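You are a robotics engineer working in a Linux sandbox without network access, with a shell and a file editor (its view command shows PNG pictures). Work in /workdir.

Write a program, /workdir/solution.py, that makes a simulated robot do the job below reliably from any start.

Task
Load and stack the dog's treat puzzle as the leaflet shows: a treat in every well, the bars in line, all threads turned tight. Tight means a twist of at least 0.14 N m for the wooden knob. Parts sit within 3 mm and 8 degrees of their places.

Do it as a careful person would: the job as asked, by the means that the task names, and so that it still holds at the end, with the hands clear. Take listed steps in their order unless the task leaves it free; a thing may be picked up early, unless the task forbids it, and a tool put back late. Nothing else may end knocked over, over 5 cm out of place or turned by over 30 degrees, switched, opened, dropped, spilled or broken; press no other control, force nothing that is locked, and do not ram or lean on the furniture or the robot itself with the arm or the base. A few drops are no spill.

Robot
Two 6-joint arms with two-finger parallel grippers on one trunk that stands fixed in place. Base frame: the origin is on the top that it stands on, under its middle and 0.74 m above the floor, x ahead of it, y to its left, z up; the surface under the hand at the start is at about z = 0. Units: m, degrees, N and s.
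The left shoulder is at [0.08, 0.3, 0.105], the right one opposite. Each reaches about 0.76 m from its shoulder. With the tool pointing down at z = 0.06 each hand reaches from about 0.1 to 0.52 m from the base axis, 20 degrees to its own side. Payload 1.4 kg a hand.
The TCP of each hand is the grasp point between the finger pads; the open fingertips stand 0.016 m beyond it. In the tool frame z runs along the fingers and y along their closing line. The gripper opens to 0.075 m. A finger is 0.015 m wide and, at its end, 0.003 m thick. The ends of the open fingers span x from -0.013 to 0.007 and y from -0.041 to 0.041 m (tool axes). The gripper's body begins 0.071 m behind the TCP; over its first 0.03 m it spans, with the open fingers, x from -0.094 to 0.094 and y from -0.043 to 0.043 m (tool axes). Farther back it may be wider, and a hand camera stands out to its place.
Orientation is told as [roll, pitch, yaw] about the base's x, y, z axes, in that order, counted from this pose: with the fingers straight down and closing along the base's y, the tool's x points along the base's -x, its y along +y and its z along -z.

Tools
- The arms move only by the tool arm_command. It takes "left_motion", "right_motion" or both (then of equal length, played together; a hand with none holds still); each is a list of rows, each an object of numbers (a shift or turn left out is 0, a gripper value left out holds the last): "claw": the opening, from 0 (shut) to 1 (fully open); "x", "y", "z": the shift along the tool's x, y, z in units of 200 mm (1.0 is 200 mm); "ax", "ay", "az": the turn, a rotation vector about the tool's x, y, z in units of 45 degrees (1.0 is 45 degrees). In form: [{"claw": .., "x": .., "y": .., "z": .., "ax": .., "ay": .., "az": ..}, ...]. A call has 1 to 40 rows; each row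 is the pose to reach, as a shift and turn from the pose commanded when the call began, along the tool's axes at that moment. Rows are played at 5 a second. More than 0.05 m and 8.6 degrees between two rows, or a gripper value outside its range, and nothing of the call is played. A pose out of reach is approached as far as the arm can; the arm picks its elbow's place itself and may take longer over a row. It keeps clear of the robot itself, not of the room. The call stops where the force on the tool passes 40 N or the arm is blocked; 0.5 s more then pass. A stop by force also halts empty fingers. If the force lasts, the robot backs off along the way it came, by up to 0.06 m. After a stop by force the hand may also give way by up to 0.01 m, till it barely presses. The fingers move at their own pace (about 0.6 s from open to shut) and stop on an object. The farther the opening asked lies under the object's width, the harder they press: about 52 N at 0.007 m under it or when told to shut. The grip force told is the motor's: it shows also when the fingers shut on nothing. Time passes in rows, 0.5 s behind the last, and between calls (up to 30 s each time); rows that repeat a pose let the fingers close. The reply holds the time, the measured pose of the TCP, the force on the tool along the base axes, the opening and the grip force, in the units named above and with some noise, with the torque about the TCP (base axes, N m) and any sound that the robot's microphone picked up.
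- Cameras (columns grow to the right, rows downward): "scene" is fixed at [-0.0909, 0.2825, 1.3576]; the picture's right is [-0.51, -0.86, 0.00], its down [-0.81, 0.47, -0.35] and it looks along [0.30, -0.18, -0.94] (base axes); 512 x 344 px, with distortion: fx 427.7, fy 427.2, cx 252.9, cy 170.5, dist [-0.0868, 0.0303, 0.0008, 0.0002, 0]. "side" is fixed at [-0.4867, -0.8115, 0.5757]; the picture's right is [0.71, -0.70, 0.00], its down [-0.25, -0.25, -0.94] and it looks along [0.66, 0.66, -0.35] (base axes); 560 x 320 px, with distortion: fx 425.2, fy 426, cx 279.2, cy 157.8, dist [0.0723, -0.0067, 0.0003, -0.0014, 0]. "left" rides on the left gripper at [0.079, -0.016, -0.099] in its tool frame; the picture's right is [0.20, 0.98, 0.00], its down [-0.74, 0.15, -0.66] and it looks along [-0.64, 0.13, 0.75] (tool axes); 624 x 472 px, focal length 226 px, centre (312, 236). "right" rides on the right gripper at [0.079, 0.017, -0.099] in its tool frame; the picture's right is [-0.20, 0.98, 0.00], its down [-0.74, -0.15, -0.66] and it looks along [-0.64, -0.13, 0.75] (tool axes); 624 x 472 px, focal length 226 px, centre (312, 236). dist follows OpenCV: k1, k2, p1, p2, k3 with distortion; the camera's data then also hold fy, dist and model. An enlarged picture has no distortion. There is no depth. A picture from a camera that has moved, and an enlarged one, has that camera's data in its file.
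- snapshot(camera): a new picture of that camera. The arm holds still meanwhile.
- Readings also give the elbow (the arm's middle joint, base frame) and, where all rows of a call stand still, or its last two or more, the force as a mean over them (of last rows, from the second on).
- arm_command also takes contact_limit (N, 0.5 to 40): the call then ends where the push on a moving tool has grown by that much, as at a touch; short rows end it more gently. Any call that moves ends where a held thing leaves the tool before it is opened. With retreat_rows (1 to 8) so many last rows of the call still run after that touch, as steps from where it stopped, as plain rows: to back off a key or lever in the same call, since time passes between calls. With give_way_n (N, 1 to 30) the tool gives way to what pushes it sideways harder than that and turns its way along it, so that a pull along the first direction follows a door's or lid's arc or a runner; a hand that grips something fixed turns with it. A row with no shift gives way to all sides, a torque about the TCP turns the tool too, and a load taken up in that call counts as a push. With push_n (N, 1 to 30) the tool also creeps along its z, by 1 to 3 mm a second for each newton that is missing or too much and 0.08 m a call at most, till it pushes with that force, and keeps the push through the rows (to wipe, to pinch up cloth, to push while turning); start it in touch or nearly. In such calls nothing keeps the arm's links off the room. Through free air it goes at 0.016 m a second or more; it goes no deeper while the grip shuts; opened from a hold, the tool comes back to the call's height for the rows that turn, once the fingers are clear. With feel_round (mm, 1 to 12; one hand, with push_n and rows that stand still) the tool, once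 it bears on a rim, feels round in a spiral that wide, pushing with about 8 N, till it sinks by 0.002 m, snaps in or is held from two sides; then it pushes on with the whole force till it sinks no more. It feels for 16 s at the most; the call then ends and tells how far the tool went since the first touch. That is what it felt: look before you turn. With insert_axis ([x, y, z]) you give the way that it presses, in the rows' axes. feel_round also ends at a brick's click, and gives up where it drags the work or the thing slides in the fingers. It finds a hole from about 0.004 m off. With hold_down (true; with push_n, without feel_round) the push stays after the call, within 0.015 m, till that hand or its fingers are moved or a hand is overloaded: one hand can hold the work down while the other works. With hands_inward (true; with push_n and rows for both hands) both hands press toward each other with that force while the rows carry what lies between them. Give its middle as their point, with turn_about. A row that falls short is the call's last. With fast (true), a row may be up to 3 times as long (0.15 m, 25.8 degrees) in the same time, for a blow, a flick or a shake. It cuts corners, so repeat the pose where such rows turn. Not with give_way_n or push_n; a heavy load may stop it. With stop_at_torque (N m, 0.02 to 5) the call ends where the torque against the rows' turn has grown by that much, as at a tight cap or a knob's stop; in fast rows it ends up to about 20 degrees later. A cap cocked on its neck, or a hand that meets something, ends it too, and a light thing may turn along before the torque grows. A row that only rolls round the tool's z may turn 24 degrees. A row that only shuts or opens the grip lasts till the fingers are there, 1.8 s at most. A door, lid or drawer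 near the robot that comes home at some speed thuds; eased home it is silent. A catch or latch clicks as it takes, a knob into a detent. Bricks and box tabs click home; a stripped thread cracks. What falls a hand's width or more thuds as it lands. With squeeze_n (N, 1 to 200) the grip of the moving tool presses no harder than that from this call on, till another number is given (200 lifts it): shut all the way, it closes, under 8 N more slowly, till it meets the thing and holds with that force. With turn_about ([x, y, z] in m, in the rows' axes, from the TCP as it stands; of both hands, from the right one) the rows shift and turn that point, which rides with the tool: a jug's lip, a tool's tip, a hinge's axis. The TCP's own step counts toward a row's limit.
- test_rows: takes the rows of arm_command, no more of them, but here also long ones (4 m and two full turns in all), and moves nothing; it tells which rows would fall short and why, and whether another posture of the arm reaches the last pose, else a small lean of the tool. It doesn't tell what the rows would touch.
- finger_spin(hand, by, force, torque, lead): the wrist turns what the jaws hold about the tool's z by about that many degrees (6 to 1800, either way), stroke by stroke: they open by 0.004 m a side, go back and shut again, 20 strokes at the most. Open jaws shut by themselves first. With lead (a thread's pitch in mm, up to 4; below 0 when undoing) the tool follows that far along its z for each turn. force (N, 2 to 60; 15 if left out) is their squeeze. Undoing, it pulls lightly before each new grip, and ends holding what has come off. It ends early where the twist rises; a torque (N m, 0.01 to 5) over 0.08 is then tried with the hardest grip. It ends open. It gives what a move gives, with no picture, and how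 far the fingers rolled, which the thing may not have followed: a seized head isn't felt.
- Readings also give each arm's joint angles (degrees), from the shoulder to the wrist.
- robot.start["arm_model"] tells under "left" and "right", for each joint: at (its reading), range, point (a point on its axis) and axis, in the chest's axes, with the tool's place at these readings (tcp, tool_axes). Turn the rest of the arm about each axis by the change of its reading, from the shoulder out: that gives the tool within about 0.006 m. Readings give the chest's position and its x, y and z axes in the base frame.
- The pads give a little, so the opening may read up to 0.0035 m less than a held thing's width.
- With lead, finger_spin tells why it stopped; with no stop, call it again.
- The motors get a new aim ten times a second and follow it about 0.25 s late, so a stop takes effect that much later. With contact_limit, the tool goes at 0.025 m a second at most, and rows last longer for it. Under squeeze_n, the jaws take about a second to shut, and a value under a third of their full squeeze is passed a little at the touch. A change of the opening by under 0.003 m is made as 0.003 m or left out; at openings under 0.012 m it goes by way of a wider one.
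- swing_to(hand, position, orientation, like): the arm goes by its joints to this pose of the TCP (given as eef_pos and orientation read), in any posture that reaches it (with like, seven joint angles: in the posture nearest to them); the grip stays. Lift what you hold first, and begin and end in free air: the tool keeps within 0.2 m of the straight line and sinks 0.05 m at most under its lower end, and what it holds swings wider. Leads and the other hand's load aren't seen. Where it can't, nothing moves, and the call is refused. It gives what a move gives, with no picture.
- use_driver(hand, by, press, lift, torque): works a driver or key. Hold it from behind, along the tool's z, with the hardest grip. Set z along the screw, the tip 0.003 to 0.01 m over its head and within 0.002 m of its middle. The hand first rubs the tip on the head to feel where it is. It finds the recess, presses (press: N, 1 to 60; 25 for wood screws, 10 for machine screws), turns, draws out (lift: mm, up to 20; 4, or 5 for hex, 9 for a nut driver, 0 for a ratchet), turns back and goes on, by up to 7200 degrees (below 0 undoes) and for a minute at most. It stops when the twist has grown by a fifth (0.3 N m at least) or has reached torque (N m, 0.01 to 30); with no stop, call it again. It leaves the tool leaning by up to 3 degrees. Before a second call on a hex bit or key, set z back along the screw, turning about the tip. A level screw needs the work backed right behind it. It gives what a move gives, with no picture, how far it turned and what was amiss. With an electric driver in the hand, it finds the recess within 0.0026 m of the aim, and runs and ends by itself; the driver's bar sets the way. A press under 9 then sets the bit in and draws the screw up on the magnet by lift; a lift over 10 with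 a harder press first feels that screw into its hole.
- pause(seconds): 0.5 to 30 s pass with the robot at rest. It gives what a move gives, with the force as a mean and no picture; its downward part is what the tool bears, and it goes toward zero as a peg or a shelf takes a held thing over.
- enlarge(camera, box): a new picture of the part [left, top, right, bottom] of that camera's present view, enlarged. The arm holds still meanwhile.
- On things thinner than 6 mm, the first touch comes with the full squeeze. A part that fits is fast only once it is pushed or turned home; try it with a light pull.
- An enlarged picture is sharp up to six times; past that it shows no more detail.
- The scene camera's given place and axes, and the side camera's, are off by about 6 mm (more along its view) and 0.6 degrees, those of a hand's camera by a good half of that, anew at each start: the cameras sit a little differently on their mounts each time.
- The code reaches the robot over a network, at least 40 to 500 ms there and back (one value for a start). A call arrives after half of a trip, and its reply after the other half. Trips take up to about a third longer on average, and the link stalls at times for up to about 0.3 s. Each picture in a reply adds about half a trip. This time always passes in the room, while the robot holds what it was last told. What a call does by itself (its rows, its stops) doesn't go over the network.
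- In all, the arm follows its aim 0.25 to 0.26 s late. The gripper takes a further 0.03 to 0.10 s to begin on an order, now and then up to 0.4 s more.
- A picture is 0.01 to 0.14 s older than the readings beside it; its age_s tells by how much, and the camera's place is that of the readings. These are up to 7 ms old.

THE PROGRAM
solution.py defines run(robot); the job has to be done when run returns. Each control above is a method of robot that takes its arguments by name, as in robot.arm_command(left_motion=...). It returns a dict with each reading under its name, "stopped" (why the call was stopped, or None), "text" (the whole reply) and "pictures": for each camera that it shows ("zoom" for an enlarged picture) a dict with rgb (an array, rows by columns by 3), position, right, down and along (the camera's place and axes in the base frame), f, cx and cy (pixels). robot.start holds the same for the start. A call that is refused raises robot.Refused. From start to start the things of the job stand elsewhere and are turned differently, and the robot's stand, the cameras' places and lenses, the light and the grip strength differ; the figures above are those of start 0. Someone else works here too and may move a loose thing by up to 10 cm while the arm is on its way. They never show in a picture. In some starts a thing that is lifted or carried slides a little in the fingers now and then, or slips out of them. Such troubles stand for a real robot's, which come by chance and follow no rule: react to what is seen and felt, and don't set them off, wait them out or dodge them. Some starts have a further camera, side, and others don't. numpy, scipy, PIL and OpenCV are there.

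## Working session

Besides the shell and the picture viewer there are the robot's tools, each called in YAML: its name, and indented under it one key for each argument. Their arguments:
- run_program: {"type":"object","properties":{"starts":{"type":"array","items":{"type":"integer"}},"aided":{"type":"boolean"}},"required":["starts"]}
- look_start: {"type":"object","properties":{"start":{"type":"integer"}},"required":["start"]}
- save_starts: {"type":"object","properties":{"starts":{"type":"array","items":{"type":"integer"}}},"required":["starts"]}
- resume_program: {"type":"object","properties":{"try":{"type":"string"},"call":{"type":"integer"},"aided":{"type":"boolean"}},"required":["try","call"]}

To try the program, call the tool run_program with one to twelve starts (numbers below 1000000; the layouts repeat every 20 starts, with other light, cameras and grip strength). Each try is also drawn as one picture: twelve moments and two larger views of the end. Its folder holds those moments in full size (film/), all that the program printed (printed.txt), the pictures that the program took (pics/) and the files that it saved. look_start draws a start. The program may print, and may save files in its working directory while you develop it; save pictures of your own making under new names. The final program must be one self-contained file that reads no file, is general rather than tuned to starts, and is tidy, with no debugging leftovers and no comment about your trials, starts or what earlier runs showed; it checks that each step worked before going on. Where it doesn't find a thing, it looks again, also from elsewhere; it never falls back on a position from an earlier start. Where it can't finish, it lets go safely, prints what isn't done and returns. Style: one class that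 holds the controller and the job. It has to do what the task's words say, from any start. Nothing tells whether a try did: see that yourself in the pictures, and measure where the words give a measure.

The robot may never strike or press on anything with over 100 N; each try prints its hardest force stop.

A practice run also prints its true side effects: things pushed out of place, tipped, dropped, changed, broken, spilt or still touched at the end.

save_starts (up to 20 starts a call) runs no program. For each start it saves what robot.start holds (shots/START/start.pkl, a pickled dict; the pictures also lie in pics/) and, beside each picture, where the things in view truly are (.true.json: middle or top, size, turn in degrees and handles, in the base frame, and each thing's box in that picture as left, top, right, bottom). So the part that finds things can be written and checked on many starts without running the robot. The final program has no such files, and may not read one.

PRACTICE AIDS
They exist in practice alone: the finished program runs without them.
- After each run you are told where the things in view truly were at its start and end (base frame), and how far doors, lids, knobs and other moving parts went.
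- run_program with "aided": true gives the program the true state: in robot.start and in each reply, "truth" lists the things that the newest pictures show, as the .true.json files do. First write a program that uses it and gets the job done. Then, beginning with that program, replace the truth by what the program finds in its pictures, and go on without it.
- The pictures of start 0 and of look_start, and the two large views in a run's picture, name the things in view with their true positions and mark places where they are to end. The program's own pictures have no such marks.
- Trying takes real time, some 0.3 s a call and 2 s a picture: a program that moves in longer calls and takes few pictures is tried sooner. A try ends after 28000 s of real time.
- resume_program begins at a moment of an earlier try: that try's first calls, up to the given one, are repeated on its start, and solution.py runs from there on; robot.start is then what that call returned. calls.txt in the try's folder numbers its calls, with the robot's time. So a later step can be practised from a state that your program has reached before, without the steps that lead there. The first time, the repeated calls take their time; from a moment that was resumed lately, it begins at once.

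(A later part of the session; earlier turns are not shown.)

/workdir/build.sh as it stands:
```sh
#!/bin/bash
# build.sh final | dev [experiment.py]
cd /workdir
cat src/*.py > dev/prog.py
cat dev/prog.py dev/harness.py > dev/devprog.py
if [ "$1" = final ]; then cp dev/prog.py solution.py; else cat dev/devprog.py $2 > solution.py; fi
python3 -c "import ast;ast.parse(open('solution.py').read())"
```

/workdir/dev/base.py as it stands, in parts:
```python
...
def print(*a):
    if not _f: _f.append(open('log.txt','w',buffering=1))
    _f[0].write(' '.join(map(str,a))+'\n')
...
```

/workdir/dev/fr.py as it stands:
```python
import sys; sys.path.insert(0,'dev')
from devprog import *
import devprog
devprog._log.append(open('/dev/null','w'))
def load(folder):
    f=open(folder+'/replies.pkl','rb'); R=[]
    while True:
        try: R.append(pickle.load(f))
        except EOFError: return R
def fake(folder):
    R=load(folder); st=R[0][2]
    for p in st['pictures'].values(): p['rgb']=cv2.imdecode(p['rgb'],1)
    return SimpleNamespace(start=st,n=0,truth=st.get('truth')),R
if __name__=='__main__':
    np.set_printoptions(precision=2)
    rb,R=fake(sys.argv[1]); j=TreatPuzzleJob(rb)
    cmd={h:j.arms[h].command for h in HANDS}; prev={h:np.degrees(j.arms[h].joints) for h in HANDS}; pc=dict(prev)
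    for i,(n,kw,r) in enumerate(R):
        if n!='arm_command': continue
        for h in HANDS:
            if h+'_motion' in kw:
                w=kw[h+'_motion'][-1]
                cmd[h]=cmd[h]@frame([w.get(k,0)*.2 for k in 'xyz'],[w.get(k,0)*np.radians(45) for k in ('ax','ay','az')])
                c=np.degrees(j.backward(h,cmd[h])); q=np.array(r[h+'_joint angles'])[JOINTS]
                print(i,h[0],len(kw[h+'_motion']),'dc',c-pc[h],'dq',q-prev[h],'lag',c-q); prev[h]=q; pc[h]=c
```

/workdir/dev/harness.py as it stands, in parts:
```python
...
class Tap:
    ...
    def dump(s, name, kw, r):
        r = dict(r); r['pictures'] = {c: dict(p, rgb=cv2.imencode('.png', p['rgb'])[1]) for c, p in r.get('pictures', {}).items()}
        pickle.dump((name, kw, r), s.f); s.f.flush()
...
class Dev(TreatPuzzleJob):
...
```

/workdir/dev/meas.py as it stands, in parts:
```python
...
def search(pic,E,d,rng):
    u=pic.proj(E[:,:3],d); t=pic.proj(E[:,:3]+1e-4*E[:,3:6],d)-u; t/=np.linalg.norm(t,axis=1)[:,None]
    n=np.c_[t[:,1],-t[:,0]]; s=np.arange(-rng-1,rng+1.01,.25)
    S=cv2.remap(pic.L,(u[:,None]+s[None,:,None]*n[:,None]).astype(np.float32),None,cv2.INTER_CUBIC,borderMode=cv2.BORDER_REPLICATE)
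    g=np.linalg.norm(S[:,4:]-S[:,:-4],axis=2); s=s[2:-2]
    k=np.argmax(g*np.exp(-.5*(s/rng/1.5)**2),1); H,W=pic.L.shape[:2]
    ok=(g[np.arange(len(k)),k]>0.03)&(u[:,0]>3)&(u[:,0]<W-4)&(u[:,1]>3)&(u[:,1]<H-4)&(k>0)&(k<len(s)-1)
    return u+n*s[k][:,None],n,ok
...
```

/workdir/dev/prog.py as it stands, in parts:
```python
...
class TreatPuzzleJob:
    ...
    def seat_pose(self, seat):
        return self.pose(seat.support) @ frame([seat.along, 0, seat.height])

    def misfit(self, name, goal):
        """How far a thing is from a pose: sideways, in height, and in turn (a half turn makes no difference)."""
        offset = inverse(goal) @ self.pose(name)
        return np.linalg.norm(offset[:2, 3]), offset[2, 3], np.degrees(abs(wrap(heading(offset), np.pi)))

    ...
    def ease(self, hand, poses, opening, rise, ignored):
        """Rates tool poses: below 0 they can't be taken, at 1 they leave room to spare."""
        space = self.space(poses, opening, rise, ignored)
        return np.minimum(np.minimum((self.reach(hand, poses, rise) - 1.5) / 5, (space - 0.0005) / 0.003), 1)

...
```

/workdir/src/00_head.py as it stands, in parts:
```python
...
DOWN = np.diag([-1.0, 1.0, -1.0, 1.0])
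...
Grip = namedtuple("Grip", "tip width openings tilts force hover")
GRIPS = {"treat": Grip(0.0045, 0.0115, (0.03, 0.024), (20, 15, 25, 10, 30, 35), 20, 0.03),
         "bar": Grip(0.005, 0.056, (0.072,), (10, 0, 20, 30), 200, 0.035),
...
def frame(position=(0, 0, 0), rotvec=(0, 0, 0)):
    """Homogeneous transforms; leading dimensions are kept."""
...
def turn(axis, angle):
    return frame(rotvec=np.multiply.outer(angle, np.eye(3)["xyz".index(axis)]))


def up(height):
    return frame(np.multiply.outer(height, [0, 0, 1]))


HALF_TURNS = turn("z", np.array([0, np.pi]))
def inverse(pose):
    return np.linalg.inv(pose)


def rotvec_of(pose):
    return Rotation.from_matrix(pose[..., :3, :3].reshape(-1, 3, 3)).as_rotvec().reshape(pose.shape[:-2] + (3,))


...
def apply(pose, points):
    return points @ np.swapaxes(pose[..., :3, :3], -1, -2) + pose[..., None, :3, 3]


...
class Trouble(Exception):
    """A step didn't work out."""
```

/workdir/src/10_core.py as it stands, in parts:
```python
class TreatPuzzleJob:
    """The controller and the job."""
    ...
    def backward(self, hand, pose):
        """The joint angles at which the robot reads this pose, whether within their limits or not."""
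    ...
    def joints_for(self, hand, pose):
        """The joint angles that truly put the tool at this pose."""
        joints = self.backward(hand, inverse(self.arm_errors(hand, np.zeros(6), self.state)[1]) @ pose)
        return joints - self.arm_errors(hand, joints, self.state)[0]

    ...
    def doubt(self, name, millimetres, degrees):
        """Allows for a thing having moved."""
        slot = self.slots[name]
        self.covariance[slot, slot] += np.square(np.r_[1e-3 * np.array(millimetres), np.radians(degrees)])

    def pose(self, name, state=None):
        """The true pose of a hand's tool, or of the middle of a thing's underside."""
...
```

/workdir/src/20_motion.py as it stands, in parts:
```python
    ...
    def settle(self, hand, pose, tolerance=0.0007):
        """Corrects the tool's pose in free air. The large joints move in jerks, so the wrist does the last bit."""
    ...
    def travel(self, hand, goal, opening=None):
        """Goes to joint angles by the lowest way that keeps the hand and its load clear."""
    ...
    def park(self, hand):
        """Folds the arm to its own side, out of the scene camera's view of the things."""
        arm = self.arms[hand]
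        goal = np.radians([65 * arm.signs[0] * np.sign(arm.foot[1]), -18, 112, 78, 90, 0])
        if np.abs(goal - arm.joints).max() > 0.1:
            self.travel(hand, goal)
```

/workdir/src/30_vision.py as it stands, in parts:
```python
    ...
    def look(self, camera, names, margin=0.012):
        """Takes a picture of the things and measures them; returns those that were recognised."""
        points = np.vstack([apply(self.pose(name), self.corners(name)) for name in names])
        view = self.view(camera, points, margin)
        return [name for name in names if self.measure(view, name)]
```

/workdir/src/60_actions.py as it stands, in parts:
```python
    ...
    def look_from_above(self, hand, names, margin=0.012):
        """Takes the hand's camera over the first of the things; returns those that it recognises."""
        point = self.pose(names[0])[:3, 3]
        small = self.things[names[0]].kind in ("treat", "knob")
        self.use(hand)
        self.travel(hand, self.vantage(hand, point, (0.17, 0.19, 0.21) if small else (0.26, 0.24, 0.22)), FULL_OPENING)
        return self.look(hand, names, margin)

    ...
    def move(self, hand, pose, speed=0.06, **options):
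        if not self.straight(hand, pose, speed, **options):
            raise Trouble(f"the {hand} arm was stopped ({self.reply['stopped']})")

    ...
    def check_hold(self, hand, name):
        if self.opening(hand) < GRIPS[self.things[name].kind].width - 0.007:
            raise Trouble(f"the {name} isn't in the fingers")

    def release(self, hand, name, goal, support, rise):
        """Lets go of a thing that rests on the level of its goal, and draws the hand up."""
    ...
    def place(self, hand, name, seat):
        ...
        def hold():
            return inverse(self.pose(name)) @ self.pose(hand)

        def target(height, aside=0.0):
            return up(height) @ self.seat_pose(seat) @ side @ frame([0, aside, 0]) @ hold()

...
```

View /workdir/view/m.png

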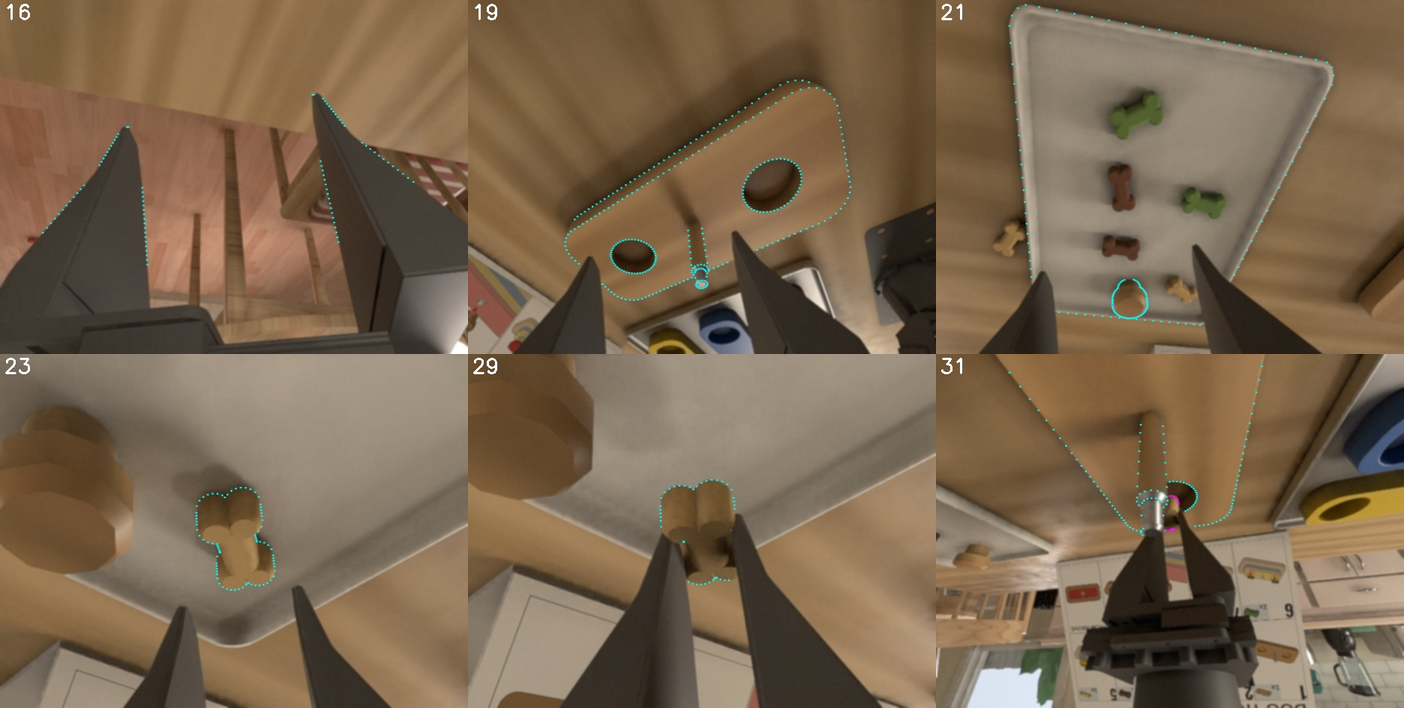

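```bash
cd /workdir && python3 - <<'EOF'
p='src/00_head.py'; s=open(p).read()
s=s.replace('Grip(0.0045, 0.0115, (0.03, 0.024),','Grip(0.005, 0.017, (0.032, 0.026),')
open(p,'w').write(s)
p='src/60_actions.py'; s=open(p).read()
a=s.index('        def target(height'); 
s=s[:a]+'''        def target(height):
            return up(height) @ self.seat_pose(seat) @ side @ hold()

        poses = self.seat_pose(seat) @ HALF_TURNS @ hold()
        rolls = np.abs(self.joints_for(hand, poses)[:, 5])
        side = HALF_TURNS[np.argmax(self.ease(hand, poses, grip.width + 0.005, drop, [name]) - 0.02 * rolls)]
        self.move(hand, up(0.025) @ self.pose(hand))
        self.check_hold(hand, name)
        # From a little to its side, the camera sees past the post and past the thing itself.
        aside = frame([0, np.sign(self.mounts[hand][1, 3]) * (grip.width / 2 + 0.012), 0])
        self.travel(hand, self.joints_for(hand, target(drop + 0.004) @ aside))
        self.check_hold(hand, name)
        self.doubt(name, [1, 0.1, 1], [0.5, 2, 0.5])
        self.doubt("base", [0.5, 0.5, 0], [0, 0, 0.3])
        if not self.look(hand, [name]) or seat.support not in self.look(hand, sorted({"base", seat.support})):
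            raise Trouble(f"the {name} can't be lined up with the {seat.support}")
        self.move(hand, target(drop))
        self.settle(hand, target(drop - 0.001))
        if kind == "treat":
            self.move(hand, target(0.003), 0.04)
            self.settle(hand, target(0.003))
            self.move(hand, target(-0.003), 0.02, touching=True)
        elif kind == "knob":
            return
        else:
            self.move(hand, target(drop - 0.016), 0.02, touching=True)
            self.move(hand, target(-0.002), 0.04, touching=True)
        if self.misfit(name, self.seat_pose(seat))[1] > 0.004:
            raise Trouble(f"the {name} doesn't go down into its place")
        self.release(hand, name, self.seat_pose(seat), seat.support, drop)
        self.look_from_above(hand, [name, seat.support])

'''
open(p,'w').write(s)
EOF
./build.sh dev; cat > L <<'EOF'
#!/bin/bash
# L folder pattern [from] [to]
grep -E "${2:-.}" /workdir/runs/$1*/log.txt | sed 's/  */ /g; s/\[ /[/g' | cut -c1-${W:-150} | sed -n "${3:-1},${4:-70}p"
EOF
chmod +x L
```

```text
(no output)
```

run_program:
  starts: [8]
  aided: true

```text
start 8: the program ran to its end; ended at 170 s after 86 calls; force stops 0; side effects: none; picture: runs/010_start8/film.png
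truly, at the start (base frame, m): treat puzzle base middle [0.227, 0.084, 0.049], turned -1.0 degrees; beige dog treat middle [0.343, -0.171, 0.011], turned -122.0 degrees; beige dog treat middle [0.305, -0.343, 0.007], turned 146.0 degrees; blue treat bar middle [0.28, 0.33, 0.015], turned -90.0 degrees; brown dog treat middle [0.3, -0.241, 0.011], turned 88.0 degrees; brown dog treat middle [0.245, -0.248, 0.011], turned 16.0 degrees; yellow treat bar middle [0.365, 0.33, 0.015], turned -90.0 degrees; green dog treat middle [0.248, -0.179, 0.011], turned -95.0 degrees; green dog treat middle [0.194, -0.245, 0.011], turned -60.0 degrees; red cover bar middle [0.195, 0.33, 0.011], turned -90.0 degrees; wooden knob middle [0.352, -0.225, 0.02], turned 90.0 degrees; puzzle parts tray middle [0.28, 0.33, 0.007], turned -90.0 degrees; dog treat tray middle [0.27, -0.225, 0.007], turned -90.0 degrees; leaflet middle [0.541, 0.034, 0.133], turned -90.0 degrees
truly, at the end (base frame, m): treat puzzle base middle [0.227, 0.084, 0.049], turned -1.0 degrees; beige dog treat middle [0.295, 0.084, 0.018], turned 179.0 degrees; blue treat bar middle [0.226, 0.084, 0.039], turned 179.0 degrees; brown dog treat middle [0.3, -0.241, 0.011], turned 88.0 degrees; brown dog treat middle [0.245, -0.248, 0.011], turned 16.0 degrees; yellow treat bar middle [0.365, 0.33, 0.015], turned -90.0 degrees; green dog treat middle [0.248, -0.179, 0.011], turned -95.0 degrees; green dog treat middle [0.194, -0.245, 0.011], turned -60.0 degrees; red cover bar middle [0.195, 0.33, 0.011], turned -90.0 degrees; wooden knob middle [0.352, -0.225, 0.02], turned 90.0 degrees; dog treat tray middle [0.27, -0.225, 0.007], turned -90.0 degrees; puzzle parts tray middle [0.28, 0.33, 0.007], turned -90.0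 degrees; leaflet middle [0.541, 0.034, 0.133], turned -90.0 degrees; fondue pot middle [0.135, -0.27, -0.345], turned 0.0 degrees
EXC ), opening)
    ~~~~~~~~~~~^^^^^^^^^^^^^^^^^^^^^^^^^^^^^^^^^^^^^^^^^^^^^^^^^^^^^^^^^^^^^^^^^^^^^^^^^^^^^^^^
  File "solution.py", line 485, in travel
    raise Trouble(f"the {hand} arm was stopped on its way ({self.reply['stopped']})")
<run_path>.Trouble: the right arm was stopped on its way (None)
```

```bash
cd /workdir && ./L 010 . 48 135 | grep -v -E "grasp|^> (pl|rel)" | sed -E 's/\] \[[^]]*\] F/] F/'
```

```text
 mv 33 r 1 [289. 84.2 33.1] err [-0.5 -0.7 -1.3] F [0.4, 0.4, -1.1] op 0.0172
 mv 34 r 1 [289. 84.2 31.9] err [-0.7 -0.5 0.1] F [1.6, 2.8, 0.0] op 0.0172
 mv 35 r 1 [289. 84.2 32.1] err [-0.1 -0.8 -0.4] F [-0.7, 1.0, -1.0] op 0.0172
 mv 36 r 1 [289. 84.2 31.7] err [-0.2 -0.8 -0.1] F [-1.6, -5.8, -2.2] op 0.0172
 mv 37 r 1 [289. 84.2 31.7] err [-0.4 -0.6 0.1] F [-1.4, -4.3, -1.3] op 0.0172
 mv 38 r 1 [289. 84.2 31.9] err [0.2 0.7 0. ] F [0.5, -0.6, 0.6] op 0.0172
 mv 39 r 1 [289. 84.2 31.9] err [-1.1 -1.1 0.1] F [-0.9, -0.3, -1.0] op 0.0172
 mv 40 r 4 T [289. 84.2 26. ] err [0.8 1.2 2.3] F [-1.9, -2.8, 0.4] op 0.0172
 grip 41 r 0.0232 -> 0.0231 0.0
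 mv 42 r 5 [290. 85.9 55.9] err [-1.3 -1.8 -3.2] F [0.3, -0.9, -1.8] op 0.0231
 mv 43 r 13 [309.6 77.7 65.1] err [0.3 -0.4 2.7] F [-3.0, -4.1, -1.9] op 0.075
 see 44 r beige treat 1 85 q=0.92 [294.6 84.8 11.1] [0. 179.3] moved [-0.4 -0.7 0.3] vs truth [-0.4 0.8 -0.4] yaw 0.3 tilt 0
 see 44 r base 213 q=0.91 [226. 85.2 0. ] [0. -1.] moved [-0.2 0.2 -0.2] vs truth [-0.9 1.2 0.5] yaw -0.0 tilt 0
== checkpoint s1 call 44
> pick beige treat 2 @ 44 t 74.8
 mv 45 r 18 [304.7 -344. 51.3] err [1.3 -1.4 1.9] F [3.5, 0.0, 1.0] op 0.0277
 see 46 r beige treat 2 79 q=0.80 [306.1 -343.6 -0. ] [0. 145.7] moved [1.9 0.7 0. ] vs truth [1.1 -0.6 -0.5] yaw -0.3 tilt 0
 mv 47 r 4 [306.3 -343.7 41.3] err [-0.3 -0.2 -1.2] F [0.8, -0.4, 1.8] op 0.0277
 mv 48 r 5 [306.3 -343.7 21.3] err [0.1 0.5 0.5] F [0.2, -1.2, 1.6] op 0.0277
 grip 49 r 0 -> 0.0174 16.2
 mv 50 r 5 [307.1 -342.8 46.1] err [0.6 0.2 0.3] F [-2.1, 2.0, -2.6] op 0.0174
 mv 51 r 32 [158.4 106.9 63.8] err [-0.6 0.8 -0.9] F [1.1, -1.1, -1.3] op 0.0174
 see 52 r beige treat 2 59 q=0.93 [158.9 107.2 40.3] [1.5 179. ] moved [1.1 -0.5 -0.8] vs truth [0.7 1.2 -0.2] yaw 0.0 tilt 1
 see 53 r base 153 q=0.84 [226. 85.3 0. ] [0.1 -1.1] moved [-0.2 0.8 0.7] vs truth [-1. 1.3 0.5] yaw -0.1 tilt 0
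 mv 54 r 4 [157.5 87. 60.7] err [-0.8 0.5 -1.2] F [1.3, 4.5, -0.6] op 0.0174
 mv 55 r 1 [157.5 86.9 59.4] err [0.1 -0.2 -0.8] F [2.7, 5.3, 1.4] op 0.0174
 mv 56 r 5 [157.5 86.9 36.7] err [-0.2 -0.8 -0.5] F [0.5, 2.1, 1.1] op 0.0174
 mv 57 r 1 [157.5 86.9 36.2] err [0.3 1.2 -0.3] F [-0.8, -2.6, -0.5] op 0.0174
 mv 58 r 1 [157.5 86.9 35.9] err [-0.3 -0.8 0.3] F [1.6, 3.8, -0.3] op 0.0174
 mv 59 r 1 [157.5 86.9 36.1] err [0.1 0.4 0. ] F [0.6, 2.6, -0.8] op 0.0172
 mv 60 r 4 T [157.5 86.9 30.6] err [-0.1 0.5 2. ] F [-0.3, -2.3, 2.8] op 0.0172
 grip 61 r 0.0232 -> 0.0231 0.0
 mv 62 r 5 [157. 86.2 57.5] err [-0.3 0.2 -1.7] F [0.2, -1.0, -1.0] op 0.0231
 mv 63 r 24 [165.5 49.7 94.8] err [-1.1 0.6 -0.6] F [1.8, 3.0, 1.1] op 0.075
 see 64 r beige treat 2 80 q=0.84 [156.8 87.3 11.1] [0. 178.7] moved [-1.7 0.4 0.1] vs truth [-0.2 1.3 -0.4] yaw -0.3 tilt 0
 see 64 r base 280 q=0.74 [225.9 85.4 0. ] [0.1 -1.1] moved [0.3 0.5 0.1] vs truth [-1. 1.4 0.5] yaw -0.1 tilt 0
== checkpoint s2 call 64
> pick blue bar @ 64 t 118.3
 mv 65 r 26 [134.6 -454.9 153.6] err [-0.7 2.3 0.7] F [1.5, -0.6, 0.1] op 0.075
 mv 66 l 9 [279.2 330.9 60.3] err [0.9 0.4 0.4] F [-0.2, 1.4, 1.3] op 0.0719
 see 67 l blue bar 186 q=0.94 [280.7 329.8 4. ] [0.1 -90.1] moved [1.9 -0.4 0. ] vs truth [0.7 -0.2 0. ] yaw -0.1 tilt 0
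 mv 68 l 3 [280.7 330. 50.3] err [0.2 -0.9 0.7] F [-0.3, 0.6, 1.6] op 0.0719
 mv 69 l 6 [280.7 330. 25.3] err [-0.9 0. -1.4] F [0.4, -1.7, 1.2] op 0.0719
 mv 70 l 1 [280.7 330. 23.9] err [-0.5 -0.2 0.1] F [0.7, -0.8, -0.6] op 0.0719
 grip 71 l 0 -> 0.0557 53.9
 mv 72 l 5 [280.4 330. 48.9] err [-0.8 0. -0.6] F [-0.1, -0.1, -3.3] op 0.0557
 mv 73 l 22 [225. 45.3 129. ] err [0.7 0.3 -2.6] F [0.7, 0.7, -0.4] op 0.0557
 see 74 l blue bar 168 q=0.92 [225.6 45.6 106.6] [0.4 179.2] moved [-0.1 -0.1 0.1] vs truth [-0.4 -0.5 1.6] yaw 0.2 tilt 1
 see 75 l base 39 q=1.00 [226. 84.8 0. ] [0.1 -1.1] moved [0.2 -2.1 -0.1] vs truth [-0.9 0.8 0.5] yaw -0.1 tilt 0
 mv 76 l 6 [226.1 84.7 124.8] err [0.8 -0.3 0.2] F [1.0, -3.3, 0.3] op 0.0557
 mv 77 l 1 [226.1 84.9 125.1] err [-0.2 0.9 -0. ] F [-0.6, 0.9, -1.7] op 0.0557
 mv 78 l 1 [226.1 84.9 125.1] err [0.6 0.4 -0.1] F [-0.3, 0.4, -2.3] op 0.0557
 mv 79 l 7 T [226.1 84.8 108.8] err [-0.5 0.6 -1. ] F [0.8, -3.2, 0.4] op 0.0557
 mv 80 l 10 T [226.1 84.8 45.8] err [-0.2 -1.2 3. ] F [1.4, -0.3, 3.6] op 0.0557
 grip 81 l 0.0717 -> 0.0717 0.0
 mv 82 l 9 [225.5 84.2 123.8] err [0.1 1.5 -0.6] F [-0.6, 0.3, -2.8] op 0.0717
 mv 83 l 11 [218.9 119.4 163.6] err [1. 1.1 -1.1] F [-1.7, 3.3, -2.3] op 0.0748
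 see 84 l blue bar 232 q=0.98 [225.3 84.5 28.1] [0.1 179.1] moved [-1. 1.8 0.3] vs truth [-0.7 0.5 0.1] yaw 0.1 tilt 0
 see 84 l base 215 q=0.81 [225.9 84.8 0. ] [0.1 -1.1] moved [0.1 -0.8 -0. ] vs truth [-1.1 0.8 0.5] yaw -0.1 tilt 0
== checkpoint s3 call 84
> pick brown treat 5 @ 84 t 159.7
 mv 85 l 23 [151.8 443.3 151.2] err [1.4 -1.1 1.1] F [1.5, 1.2, 0.5] op 0.0748
 !! 86 arm_command {'right hand out of reach, approached as far as the arm can': "row 14 (row 14: the arm would meet the robot's body; short by 0.016 
 mv 86 r 16 [241.7 -249.6 55.1] err [4.8 -32.5 13.6] F [2.0, -1.1, 2.4] op 0.0319
> TROUBLE in pick the right arm was stopped on its way (None)
Traceback (most recent call last):
 File "solution.py", line 945, in run
 try: j.run()
 ~~~~~^^
 File "solution.py", line 845, in run
 self.fill(seat)
 ~~~~~~~~~^^^^^^
 File "solution.py", line 906, in fill
 s.checkpoint('s%d' % SEATS.index(seat)); super().fill(seat)
 ~~~~~~~~~~~~^^^^^^
 File "solution.py", line 838, in fill
```

```bash
cd /workdir && export OMP_NUM_THREADS=1 && grep '!!' runs/010_start8/log.txt; python3 dev/fr.py runs/010_start8 | grep -E "^(3[2-9]|5[5-9]|7[78]) " | sed 's/  */ /g'; cat dev/e4.py | head -20
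```

```text
   !! 86 arm_command {'right hand out of reach, approached as far as the arm can': "row 14 (row 14: the arm would meet the robot's body; short by 0.016 m and 5.0 degrees)"}
32 r 6 dc [ 0.42 1.71 4.36 -4.95 0.74 0.92] dq [ 0.2 0.1 4.7 -5. 0.5 0.7] lag [ 0.01 0.92 -0.15 -0.08 0.11 0.05]
33 r 2 dc [-0.06 -0.81 -0.24 -0.24 -0.84 -0.19] dq [-0.1 0. 0.3 -0.3 -0.4 -0.1] lag [ 0.05 0.12 -0.69 -0.02 -0.33 -0.04]
34 r 2 dc [ 0. -0.02 0.31 -0.31 0.32 -0.1 ] dq [ 0. -0.1 0. 0. -0.1 0. ] lag [ 0.05 0.2 -0.37 -0.33 0.09 -0.14]
35 r 2 dc [-0. -0.04 0.02 -0.07 0.32 0. ] dq [0. 0.1 0. 0. 0.2 0. ] lag [ 0.05 0.06 -0.36 -0.4 0.21 -0.14]
36 r 2 dc [ 0. 0.07 -0.03 -0.05 -0.35 -0. ] dq [0.2 0. 0. 0. 0. 0.1] lag [-0.15 0.12 -0.39 -0.45 -0.14 -0.24]
37 r 2 dc [ 0. -0.01 0.01 -0.06 0.01 0.1 ] dq [ 0. 0. 0. 0. -0.1 0. ] lag [-0.15 0.12 -0.37 -0.52 -0.03 -0.14]
38 r 2 dc [-0. -0.02 -0.01 -0.05 0. -0. ] dq [ 0. 0. 0. -0.3 0.1 0. ] lag [-0.15 0.1 -0.38 -0.27 -0.13 -0.14]
39 r 2 dc [ 0.04 0.01 -0.01 0.83 0.11 0.01] dq [-0.2 0. -0.1 0.6 -0.1 -0.1] lag [ 0.09 0.11 -0.29 -0.04 0.08 -0.04]
55 r 2 dc [ 0.4 0.65 -0.47 0.33 0.8 0.35] dq [ 0.1 0. 0.2 -0.1 0.4 0.1] lag [ 0. -0.23 -0.02 0.02 0.21 -0.19]
56 r 6 dc [ 0.01 1.31 4.61 -5.33 -0.72 0.08] dq [ 0.2 0.6 4.3 -5. -0.1 0. ] lag [-0.18 0.48 0.29 -0.31 -0.42 -0.11]
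57 r 2 dc [ 0.01 -0.67 -0.27 -0.33 0.35 0.02] dq [-0.2 0. 0.1 -0.6 0. 0. ] lag [ 0.03 -0.18 -0.08 -0.03 -0.07 -0.09]
58 r 2 dc [ 0. -0.02 0.1 0.79 -0. -0. ] dq [ 0.2 -0.1 0. 0.5 0. 0. ] lag [-0.17 -0.1 0.02 0.26 -0.07 -0.09]
59 r 2 dc [ 0. -0.05 0.02 -0.83 0. 0. ] dq [-0.1 0. 0. -0.3 0. 0.1] lag [-0.07 -0.15 0.04 -0.28 -0.07 -0.19]
77 l 2 dc [ 0.41 0.85 -0.86 1.23 0.05 0.58] dq [0.1 0. 0. 0.4 0. 0. ] lag [-0.01 -0.42 0.02 0.03 -0.41 0.03]
78 l 2 dc [ 0. 0. -0. -0.83 -0.05 0. ] dq [ 0.1 0. -0.1 -0.2 0.1 0. ] lag [-0.11 -0.42 0.12 -0.6 -0.56 0.03]
def run(robot):
    d=Dev(robot)
    E=Rot.from_rotvec([3.2,2.55,1.6],degrees=True).as_matrix()
    off=np.array([.0025,.0143,0])
    def go(p,yaw,**k): return d.go('left',np.array(p)+off,E@ori([0,0,yaw]),**k)
    R=ori([0,0,-90]); c=np.array([.3133,.0546,0])+R@[.004,0,0]
    go(c+[0,.06,.1],-90,claw=.6)
    go(c+[0,0,.062],-90,claw=.6); d.snap('left')
    go(c+[0,0,.062],-90,claw=0,hold=3); d.snap('left')
    go(c+[0,0,.085],-90,step=.004,hold=2); d.snap('left'); print(d.snap('scene')['truth'][0])
    c2=np.array([.23,.06,0])
    go(c2+[0,0,.085],-50,step=.008,hold=2); d.snap('left'); print(d.snap('scene')['truth'][0])
    go(c2+[0,0,.062],-50,step=.004,hold=2)
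    go(c2+[0,0,.062],-50,claw=.6,hold=3)
    go(c2+[0,0,.14],-50)
    d.save()
```

```bash
cd /workdir && cat > dev/e7.py <<'EOF'
def run(robot):
    j = Dev(Tap(robot)); rng=np.random.default_rng(1); j.park('left'); h='right'; arm=j.arms[h]; out=[]
    for i in range(130):
        az=np.radians(rng.uniform(-30,85)); z=rng.uniform(.02,.14); tilt=np.radians(rng.uniform(0,35)); roll=np.radians(rng.uniform(-100,100))
        if i<90: P=np.array([frame(arm.foot*[1,1,0],[0,0,az])@frame([r,0,z],[0,0,roll])@turn('y',-tilt)@DOWN for r in np.linspace(.3,.1,21)])
        else:
            r=rng.uniform(.24,.42); P=np.array([frame(arm.foot*[1,1,0],[0,0,a])@frame([r,0,z*.7],[0,0,roll])@turn('y',-tilt)@DOWN for a in np.radians(np.linspace(60,100,21))])
        steps=inverse(arm.command)@P
        rows=[dict(zip(("x","y","z","ax","ay","az"),r)) for r in np.c_[steps[:,:3,3]/.2,rotvec_of(steps)/np.radians(45)].tolist()]
        r=robot.test_rows(right_motion=rows); out.append((P,j.backward(h,P),r['text']))
    pickle.dump(out,open('self.pkl','wb'))
EOF
./build.sh dev dev/e7.py
```

```text
(no output)
```

run_program:
  starts: [8]
  aided: true

```text
start 8: the program ran to its end; ended at 21 s after 131 calls; force stops 0; side effects: none; picture: runs/011_start8/film.png
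truly, at the start (base frame, m): treat puzzle base middle [0.227, 0.084, 0.049], turned -1.0 degrees; beige dog treat middle [0.343, -0.171, 0.011], turned -122.0 degrees; beige dog treat middle [0.305, -0.343, 0.007], turned 146.0 degrees; blue treat bar middle [0.28, 0.33, 0.015], turned -90.0 degrees; brown dog treat middle [0.3, -0.241, 0.011], turned 88.0 degrees; brown dog treat middle [0.245, -0.248, 0.011], turned 16.0 degrees; yellow treat bar middle [0.365, 0.33, 0.015], turned -90.0 degrees; green dog treat middle [0.248, -0.179, 0.011], turned -95.0 degrees; green dog treat middle [0.194, -0.245, 0.011], turned -60.0 degrees; red cover bar middle [0.195, 0.33, 0.011], turned -90.0 degrees; wooden knob middle [0.352, -0.225, 0.02], turned 90.0 degrees; puzzle parts tray middle [0.28, 0.33, 0.007], turned -90.0 degrees; dog treat tray middle [0.27, -0.225, 0.007], turned -90.0 degrees; leaflet middle [0.541, 0.034, 0.133], turned -90.0 degrees
truly, at the end (base frame, m): treat puzzle base middle [0.227, 0.084, 0.049], turned -1.0 degrees; beige dog treat middle [0.343, -0.171, 0.011], turned -122.0 degrees; beige dog treat middle [0.305, -0.343, 0.007], turned 146.0 degrees; blue treat bar middle [0.28, 0.33, 0.015], turned -90.0 degrees; brown dog treat middle [0.3, -0.241, 0.011], turned 88.0 degrees; brown dog treat middle [0.245, -0.248, 0.011], turned 16.0 degrees; yellow treat bar middle [0.365, 0.33, 0.015], turned -90.0 degrees; green dog treat middle [0.248, -0.179, 0.011], turned -95.0 degrees; green dog treat middle [0.194, -0.245, 0.011], turned -60.0 degrees; red cover bar middle [0.195, 0.33, 0.011], turned -90.0 degrees; wooden knob middle [0.352, -0.225, 0.02], turned 90.0 degrees; dog treat tray middle [0.27, -0.225, 0.007], turned -90.0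 degrees; puzzle parts tray middle [0.28, 0.33, 0.007], turned -90.0 degrees; leaflet middle [0.541, 0.034, 0.133], turned -90.0 degrees
```

```bash
cd /workdir && python3 -c "
import pickle
o=pickle.load(open('runs/011_start8/self.pkl','rb'))
for i in (0,3,95): print(o[i][2][:900]); print()
"
```

```text
right hand would fall short: row 21 (row 21: joint 4 at its end (1 is at the shoulder); short by 0.012 m and 0.0 degrees; no clear posture reaches the last pose from here; it does with the tool turned by [-4.0, -14.0, -1.0] degrees about the base axes)

every row is in reach

right hand would fall short: row 14, 15, 16, 17, 18, 19, 20, 21 (row 14: the arm would meet the robot's body; short by 0.008 m and 2.0 degrees; no clear posture reaches the last pose from here)
```

```bash
cd /workdir && export OMP_NUM_THREADS=1 && cat > dev/m9.py <<'EOF'
from fr import *
import re
o=pickle.load(open('runs/011_start8/self.pkl','rb')); rb,R=fake('runs/011_start8'); j=TreatPuzzleJob(rb); arm=j.arms['right']
print(arm.foot,arm.shoulder,arm.links,np.degrees(arm.limits))
for i,(P,Q,t) in enumerate(o):
    m=re.search(r'\(row (\d+): ([^;]*)',t)
    if not m or 'meet' not in m[2]: continue
    k=int(m[1])-1; cam=apply(P[k],np.array([.087,0,-.109]))[0]; d=cam-arm.foot
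    print(i,k,m[2][15:],np.degrees(Q[k]).round().astype(int),'tcp',P[k,:3,3]*1e3,'cam r %.0f z %.0f'%(np.hypot(*d[:2])*1e3,cam[2]*1e3), cam[:2]*1e3 if i>=90 else '')
EOF
python3 dev/m9.py | sed 's/  */ /g'
```

```text
[ 0.1 -0.3 0.1] (0.020001760000000004+0.04089999999999999j) [ 0. +0.3j -0.1+0.2j -0. +0.1j] [[-148. -88. 2. -88. 2. -118.]
 [ 173. 118. 175. 88. 178. 118.]]
1 15 eet the robot's body [ 13 -47 147 54 102 22] tcp [ 209.3 -284.5 70.8] cam r 49 z 124 
2 10 eet the robot's body [ 32 -29 150 32 86 -8] tcp [ 227.4 -190.3 23.3] cam r 77 z 82 
4 20 eet the robot's body [-23 -38 142 71 94 39] tcp [ 156.9 -325. 68.4] cam r 81 z 166 
5 17 eet the robot's body [ 53 -31 142 72 73 -99] tcp [ 132.2 -191.7 53.6] cam r 183 z 132 
8 19 eet the robot's body [ 31 -37 131 87 69 -94] tcp [ 142.2 -226.6 113.2] cam r 154 z 183 
9 19 eet the robot's body [-23 -38 138 80 106 89] tcp [ 159.4 -347.1 83.4] cam r 155 z 164 
11 19 eet the robot's body [ 63 -43 140 72 76 -53] tcp [ 103.8 -198.9 81.1] cam r 97 z 158 
13 20 eet the robot's body [-21 -39 131 85 96 70] tcp [ 159.1 -313.7 116.3] cam r 133 z 214 
14 17 eet the robot's body [ 71 -53 136 66 94 8] tcp [ 108.1 -179. 123.4] cam r 13 z 173 
15 19 eet the robot's body [ -8 -47 156 58 72 -52] tcp [ 170.1 -296.9 20.9] cam r 88 z 88 
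16 15 eet the robot's body [ 70 -24 139 58 87 -24] tcp [ 120.9 -162.7 53.8] cam r 77 z 150 
18 16 eet the robot's body [ 80 -28 137 76 110 103] tcp [ 101.3 -166. 70.7] cam r 192 z 142 
20 17 eet the robot's body [ 61 -39 147 64 116 71] tcp [ 150.5 -206.4 49.5] cam r 124 z 107 
21 15 eet the robot's body [ 82 -29 148 57 119 82] tcp [ 122.1 -163.2 27.5] cam r 155 z 81 
22 17 eet the robot's body [ 25 -37 144 67 113 75] tcp [ 186.7 -270.2 58. ] cam r 135 z 122 
23 16 eet the robot's body [ 14 -26 148 49 92 14] tcp [ 195. -262.2 20.7] cam r 49 z 114 
24 20 eet the robot's body [-16 -42 137 76 81 -43] tcp [ 155.3 -330.4 96. ] cam r 81 z 182 
25 12 eet the robot's body [ 37 -38 144 49 73 -31] tcp [ 186.9 -172.1 71.7] cam r 86 z 122 
26 18 eet the robot's body [ 69 -40 144 68 107 65] tcp [ 114.2 -192.7 61. ] cam r 120 z 136 
27 0 eet the robot's body [ 81 8 112 58 99 82] tcp [88.6 -1.2 49.2] cam r 309 z 143 
28 20 eet the robot's body [ 16 -40 133 88 114 91] tcp [ 160.1 -300.4 111.6] cam r 137 z 175 
29 13 eet the robot's body [ 15 -36 142 51 94 10] tcp [ 225.6 -260.8 70.5] cam r 52 z 136 
31 19 eet the robot's body [ 9 -33 141 69 93 47] tcp [ 162.4 -259.4 64.1] cam r 102 z 167 
32 14 eet the robot's body [ 4 -25 138 56 87 -14] tcp [ 219.9 -292.4 57.7] cam r 64 z 148 
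34 20 eet the robot's body [ 39 -52 132 76 90 0] tcp [ 138.2 -237.3 130.1] cam r 24 z 194 
35 18 eet the robot's body [-31 -34 138 73 97 64] tcp [ 172. -343.1 78.6] cam r 133 z 175 
36 20 eet the robot's body [ 34 -39 132 81 82 -48] tcp [ 148.2 -252.5 114.2] cam r 93 z 206 
37 14 eet the robot's body [ 40 -49 156 43 106 25] tcp [ 198. -218.7 37.9] cam r 57 z 80 
39 18 eet the robot's body [ 0 -34 141 70 83 -60] tcp [ 178.8 -317.3 67.1] cam r 125 z 163 
41 18 eet the robot's body [ 31 -35 143 71 76 -87] tcp [ 164. -239.8 57.1] cam r 161 z 142 
43 13 eet the robot's body [ 44 -25 137 55 90 -1] tcp [ 182.9 -182.2 65.7] cam r 60 z 152 
44 19 eet the robot's body [ 1 -51 145 74 122 69] tcp [ 157.2 -351.6 79.2] cam r 91 z 121 
45 17 eet the robot's body [ 65 -32 138 71 83 -71] tcp [ 132.7 -192. 73.1] cam r 151 z 170 
46 17 eet the robot's body [ -2 -45 149 65 123 70] tcp [ 174.8 -361. 56.4] cam r 106 z 96 
47 14 eet the robot's body [ 60 -42 140 58 75 -31] tcp [ 121. -151.8 92.7] cam r 72 z 148 
49 19 eet the robot's body [ 1 -34 138 72 93 44] tcp [ 167.4 -275.5 77.2] cam r 96 z 179 
50 11 eet the robot's body [ 30 -34 143 46 78 -23] tcp [ 216.4 -191.8 66.5] cam r 84 z 123 
52 16 eet the robot's body [ 75 -28 142 65 87 -78] tcp [ 130.1 -178.5 50.2] cam r 171 z 155 
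53 19 eet the robot's body [ 30 -45 134 74 82 -24] tcp [ 153.3 -241.3 112.9] cam r 45 z 189 
54 10 eet the robot's body [-28 -27 144 40 84 -15] tcp [ 239.7 -387.8 42.4] cam r 86 z 107 
56 19 eet the robot's body [-21 -37 133 80 99 66] tcp [ 167.1 -325.4 106.1] cam r 128 z 199 
57 13 eet the robot's body [-24 -17 137 53 89 -6] tcp [ 214.5 -370.9 41. ] cam r 73 z 139 
60 15 eet the robot's body [-13 -20 134 62 89 -16] tcp [ 204. -342.2 63.2] cam r 70 z 167 
61 17 eet the robot's body [ -6 -32 143 66 100 74] tcp [ 190.1 -299.9 51.7] cam r 153 z 144 
62 19 eet the robot's body [ 65 -35 134 86 111 104] tcp [ 122.9 -209.5 98.1] cam r 168 z 168 
64 17 eet the robot's body [-30 -28 146 54 92 15] tcp [ 175.2 -360.3 29.8] cam r 45 z 126 
66 15 eet the robot's body [ 78 -24 146 58 87 -80] tcp [ 123.5 -163.8 27.4] cam r 180 z 131 
69 19 eet the robot's body [ 62 -35 135 78 94 62] tcp [ 85.6 -192.8 94.7] cam r 128 z 197 
70 11 eet the robot's body [ 21 -26 146 40 80 -25] tcp [ 234.2 -223.8 31.1] cam r 92 z 99 
72 19 eet the robot's body [ 33 -37 134 83 96 81] tcp [ 135. -219.2 103.1] cam r 153 z 203 
74 20 eet the robot's body [ -6 -35 132 82 92 50] tcp [ 158.5 -282.1 110.6] cam r 105 z 216 
75 14 eet the robot's body [ 2 -35 137 58 90 0] tcp [ 220. -294.6 86. ] cam r 42 z 160 
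76 12 eet the robot's body [ 23 -45 144 48 97 10] tcp [ 230.5 -241.8 89.1] cam r 52 z 131 
77 12 eet the robot's body [ 67 -20 143 44 87 -12] tcp [ 132.4 -135. 26.7] cam r 76 z 112 
78 18 eet the robot's body [ 43 -35 145 70 76 -88] tcp [ 150.2 -220.5 50. ] cam r 162 z 135 
79 19 eet the robot's body [ 26 -36 137 79 92 71] tcp [ 138.4 -222.5 90.2] cam r 142 z 196 
81 18 eet the robot's body [ 23 -31 149 67 112 102] tcp [ 177.4 -274.7 27. ] cam r 172 z 95 
82 13 eet the robot's body [-21 -19 141 48 88 -14] tcp [ 217.6 -363.8 29.6] cam r 75 z 123 
83 16 eet the robot's body [ 68 -29 142 62 81 -59] tcp [ 124.5 -175.5 52.1] cam r 135 z 144 
84 16 eet the robot's body [ 39 -33 148 61 62 -82] tcp [ 138.8 -184. 35.2] cam r 147 z 90 
85 20 eet the robot's body [-19 -38 136 77 95 42] tcp [ 158.7 -316.4 95.2] cam r 86 z 193 
86 13 eet the robot's body [ 27 -29 135 57 88 -8] tcp [ 211.8 -223.1 82.7] cam r 59 z 162 
87 20 eet the robot's body [ 3 -39 132 85 81 -74] tcp [ 159.6 -309.4 113.4] cam r 135 z 206 
88 15 eet the robot's body [ 29 -22 137 59 90 2] tcp [ 191. -226.5 56.4] cam r 52 z 156 
89 19 eet the robot's body [ 17 -37 135 84 107 97] tcp [ 167.2 -274.5 94.8] cam r 163 z 173 
90 18 eet the robot's body [ 90 26 97 45 63 -65] tcp [ 17.6 104.3 18.3] cam r 365 z 72 [137.6 57.2]
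91 15 eet the robot's body [ 90 17 107 41 93 12] tcp [60.1 54. 27.5] cam r 245 z 109 [ 36.4 -56.4]
92 19 eet the robot's body [96 18 95 60 93 27] tcp [13.1 34.7 70.8] cam r 255 z 168 [-23.2 -58.3]
93 15 eet the robot's body [ 84 15 114 25 67 -39] tcp [60.1 90.1 24.3] cam r 297 z 66 [142.4 -14.2]
95 13 eet the robot's body [ 90 -7 129 45 107 52] tcp [ 78.1 -42.3 46.4] cam r 203 z 116 [ -19.6 -113.5]
97 15 eet the robot's body [ 91 1 112 55 102 45] tcp [60.1 -8.2 82.4] cam r 226 z 163 [-21.1 -88.4]
98 11 eet the robot's body [ 85 13 96 55 106 45] tcp [111.3 64.7 94.8] cam r 293 z 162 [ 14.7 -10.2]
99 12 eet the robot's body [ 85 3 121 39 97 20] tcp [91.8 1.7 41.1] cam r 197 z 116 [ 40.6 -104.3]
100 5 eet the robot's body [ 74 2 124 57 111 97] tcp [147.8 -58.8 28.3] cam r 288 z 98 [ 36. -12.9]
101 18 eet the robot's body [ 89 -8 117 66 65 -80] tcp [ 34.1 -52.3 97.3] cam r 245 z 158 [157.4 -74.9]
102 12 eet the robot's body [ 84 4 116 48 80 -41] tcp [91. -5.9 51. ] cam r 225 z 135 [156.1 -96.6]
103 12 eet the robot's body [ 84 0 125 42 88 -6] tcp [ 88.2 -32.9 35.9] cam r 159 z 121 [ 89.4 -143.2]
104 14 eet the robot's body [ 87 17 101 54 76 -60] tcp [72.5 55.7 49.3] cam r 315 z 129 [169.6 -4.9]
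105 12 eet the robot's body [ 80 10 102 67 97 75] tcp [92.6 9.4 87.1] cam r 308 z 185 [-6.5 1. ]
106 18 eet the robot's body [ 98 20 95 60 109 75] tcp [21.5 67.1 60.7] cam r 354 z 133 [-88.7 21.8]
107 16 eet the robot's body [ 82 0 122 52 58 -80] tcp [ 50.3 -20.2 49.5] cam r 268 z 96 [176.3 -58.3]
108 12 eet the robot's body [ 88 9 102 65 86 -47] tcp [91.1 -5.2 90.9] cam r 248 z 191 [160.2 -73.3]
109 8 eet the robot's body [ 86 8 112 72 120 113] tcp [125.2 -38.6 60.5] cam r 319 z 106 [ 4.4 14.2]
110 13 eet the robot's body [ 89 6 115 59 80 -90] tcp [ 80.2 -13. 47.1] cam r 310 z 139 [184.8 -15.6]
111 18 eet the robot's body [ 92 11 100 50 71 -43] tcp [21.4 68.3 95. ] cam r 289 z 153 [115.4 -16.6]
112 18 eet the robot's body [ 93 25 93 51 71 -62] tcp [18.3 97.9 36.8] cam r 356 z 105 [129.7 49.6]
113 16 eet the robot's body [90 17 92 67 91 22] tcp [48.9 22.2 89.9] cam r 241 z 194 [ 12.8 -63.9]
114 13 eet the robot's body [ 83 6 114 60 99 93] tcp [80.5 -8.5 49.2] cam r 320 z 143 [-21.4 9.5]
115 12 eet the robot's body [ 81 21 104 50 93 35] tcp [95.2 34.1 15.7] cam r 266 z 115 [ 27.7 -36.3]
117 17 eet the robot's body [ 98 23 85 70 86 -54] tcp [34.9 60.9 87.4] cam r 322 z 189 [119.7 16.5]
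118 8 eet the robot's body [ 80 4 125 47 86 -45] tcp [121.8 -52.3 16.1] cam r 206 z 116 [ 179.1 -131.4]
119 12 eet the robot's body [ 88 -13 137 33 104 29] tcp [ 86.8 -45.5 35.4] cam r 156 z 95 [ 16. -149.8]
120 9 eet the robot's body [ 81 12 110 37 105 36] tcp [136. 57.1 41.5] cam r 274 z 103 [ 43.1 -26.6]
121 15 eet the robot's body [ 92 0 114 42 99 19] tcp [60.1 27.5 88.6] cam r 212 z 149 [ 20.4 -91.7]
123 18 eet the robot's body [ 96 15 101 47 95 17] tcp [22.1 61.8 64.2] cam r 255 z 142 [ -0.5 -51.6]
124 7 eet the robot's body [ 80 4 113 58 115 79] tcp [142.4 -12.6 65. ] cam r 290 z 126 [ 17. -12.9]
125 19 eet the robot's body [107 30 75 82 124 102] tcp [ 6. 85.2 95.1] cam r 414 z 135 [-126.7 70.1]
126 17 eet the robot's body [ 91 11 101 48 75 -35] tcp [34.3 68.8 89.8] cam r 277 z 152 [113.2 -28.1]
127 15 eet the robot's body [ 92 -6 120 57 105 55] tcp [ 60.1 -42.8 80.2] cam r 212 z 158 [ -34.6 -109.6]
128 11 eet the robot's body [ 86 7 107 63 85 -60] tcp [101. -8.6 77.4] cam r 267 z 176 [183. -62.8]
129 14 eet the robot's body [ 84 0 123 54 97 60] tcp [ 68.9 -47.2 43.9] cam r 229 z 141 [-23.5 -86.6]
```

```bash
cd /workdir && export OMP_NUM_THREADS=1 && cat > dev/m9.py <<'EOF'
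from fr import *
import re
o=pickle.load(open('runs/011_start8/self.pkl','rb')); rb,R=fake('runs/011_start8'); j=TreatPuzzleJob(rb); arm=j.arms['right']
np.set_printoptions(precision=3); print(arm.foot)
ok=[];bad=[]
for P,Q,t in o:
    m=re.search(r'\(row (\d+): ([^;]*)',t); k=int(m[1])-1 if m else 21
    ok+=list(P[:k])
    if m and 'meet' in m[2]: bad.append(P[k])
ok,bad=np.array(ok),np.array(bad)
S=np.array([[.087,0,-.109],[-.045,0,-.085],[-.045,0,-.16],[0,0,0]])
def D(P,h):
    p=apply(P,S); d=p-arm.foot*[1,1,0]; d[...,2]=np.maximum(d[...,2]-h,0)
    return np.stack([np.linalg.norm(d,axis=-1),np.hypot(p[...,0],p[...,1])],1)
for h in (.09,.11,.13,.15,.18,.3):
    lo=D(ok,h).min(0); e=(D(bad,h)-lo).min((1,2)); print(h,lo.ravel(),np.percentile(e,[50,90,100]))
for rad in ([.095,.14,0,.08],[.1,.15,0,.08],[.1,.16,0,.08]):
    f=lambda P:(D(P,.13)-np.array(rad)+np.array([[0],[.04]])).min((1,2)); print(rad,np.percentile(f(bad),[0,50,90,100]),(f(ok)<0).mean())
EOF
python3 dev/m9.py | sed 's/  */ /g'
```

```text
[ 0.06 -0.3 0.064]
0.09 [0.063 0.129 0.143 0.1 0.005 0.062 0.061 0.031] [0.013 0.035 0.046]
0.11 [0.055 0.127 0.131 0.1 0.005 0.062 0.061 0.031] [0.01 0.033 0.046]
0.13 [0.046 0.121 0.12 0.1 0.005 0.062 0.061 0.031] [0.01 0.036 0.046]
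0.15 [0.028 0.115 0.112 0.1 0.005 0.062 0.061 0.031] [0.015 0.044 0.064]
0.18 [0.015 0.104 0.106 0.1 0.005 0.062 0.061 0.031] [0.019 0.047 0.071]
0.3 [0.004 0.1 0.074 0.1 0.005 0.062 0.061 0.031] [0.02 0.055 0.088]
[0.095, 0.14, 0, 0.08] [-0.05 -0.015 0.002 0.016] 0.11195445920303605
[0.1, 0.15, 0, 0.08] [-0.058 -0.023 -0.008 0.006] 0.16413662239089183
[0.1, 0.16, 0, 0.08] [-0.068 -0.031 -0.015 -0.004] 0.20683111954459202
```

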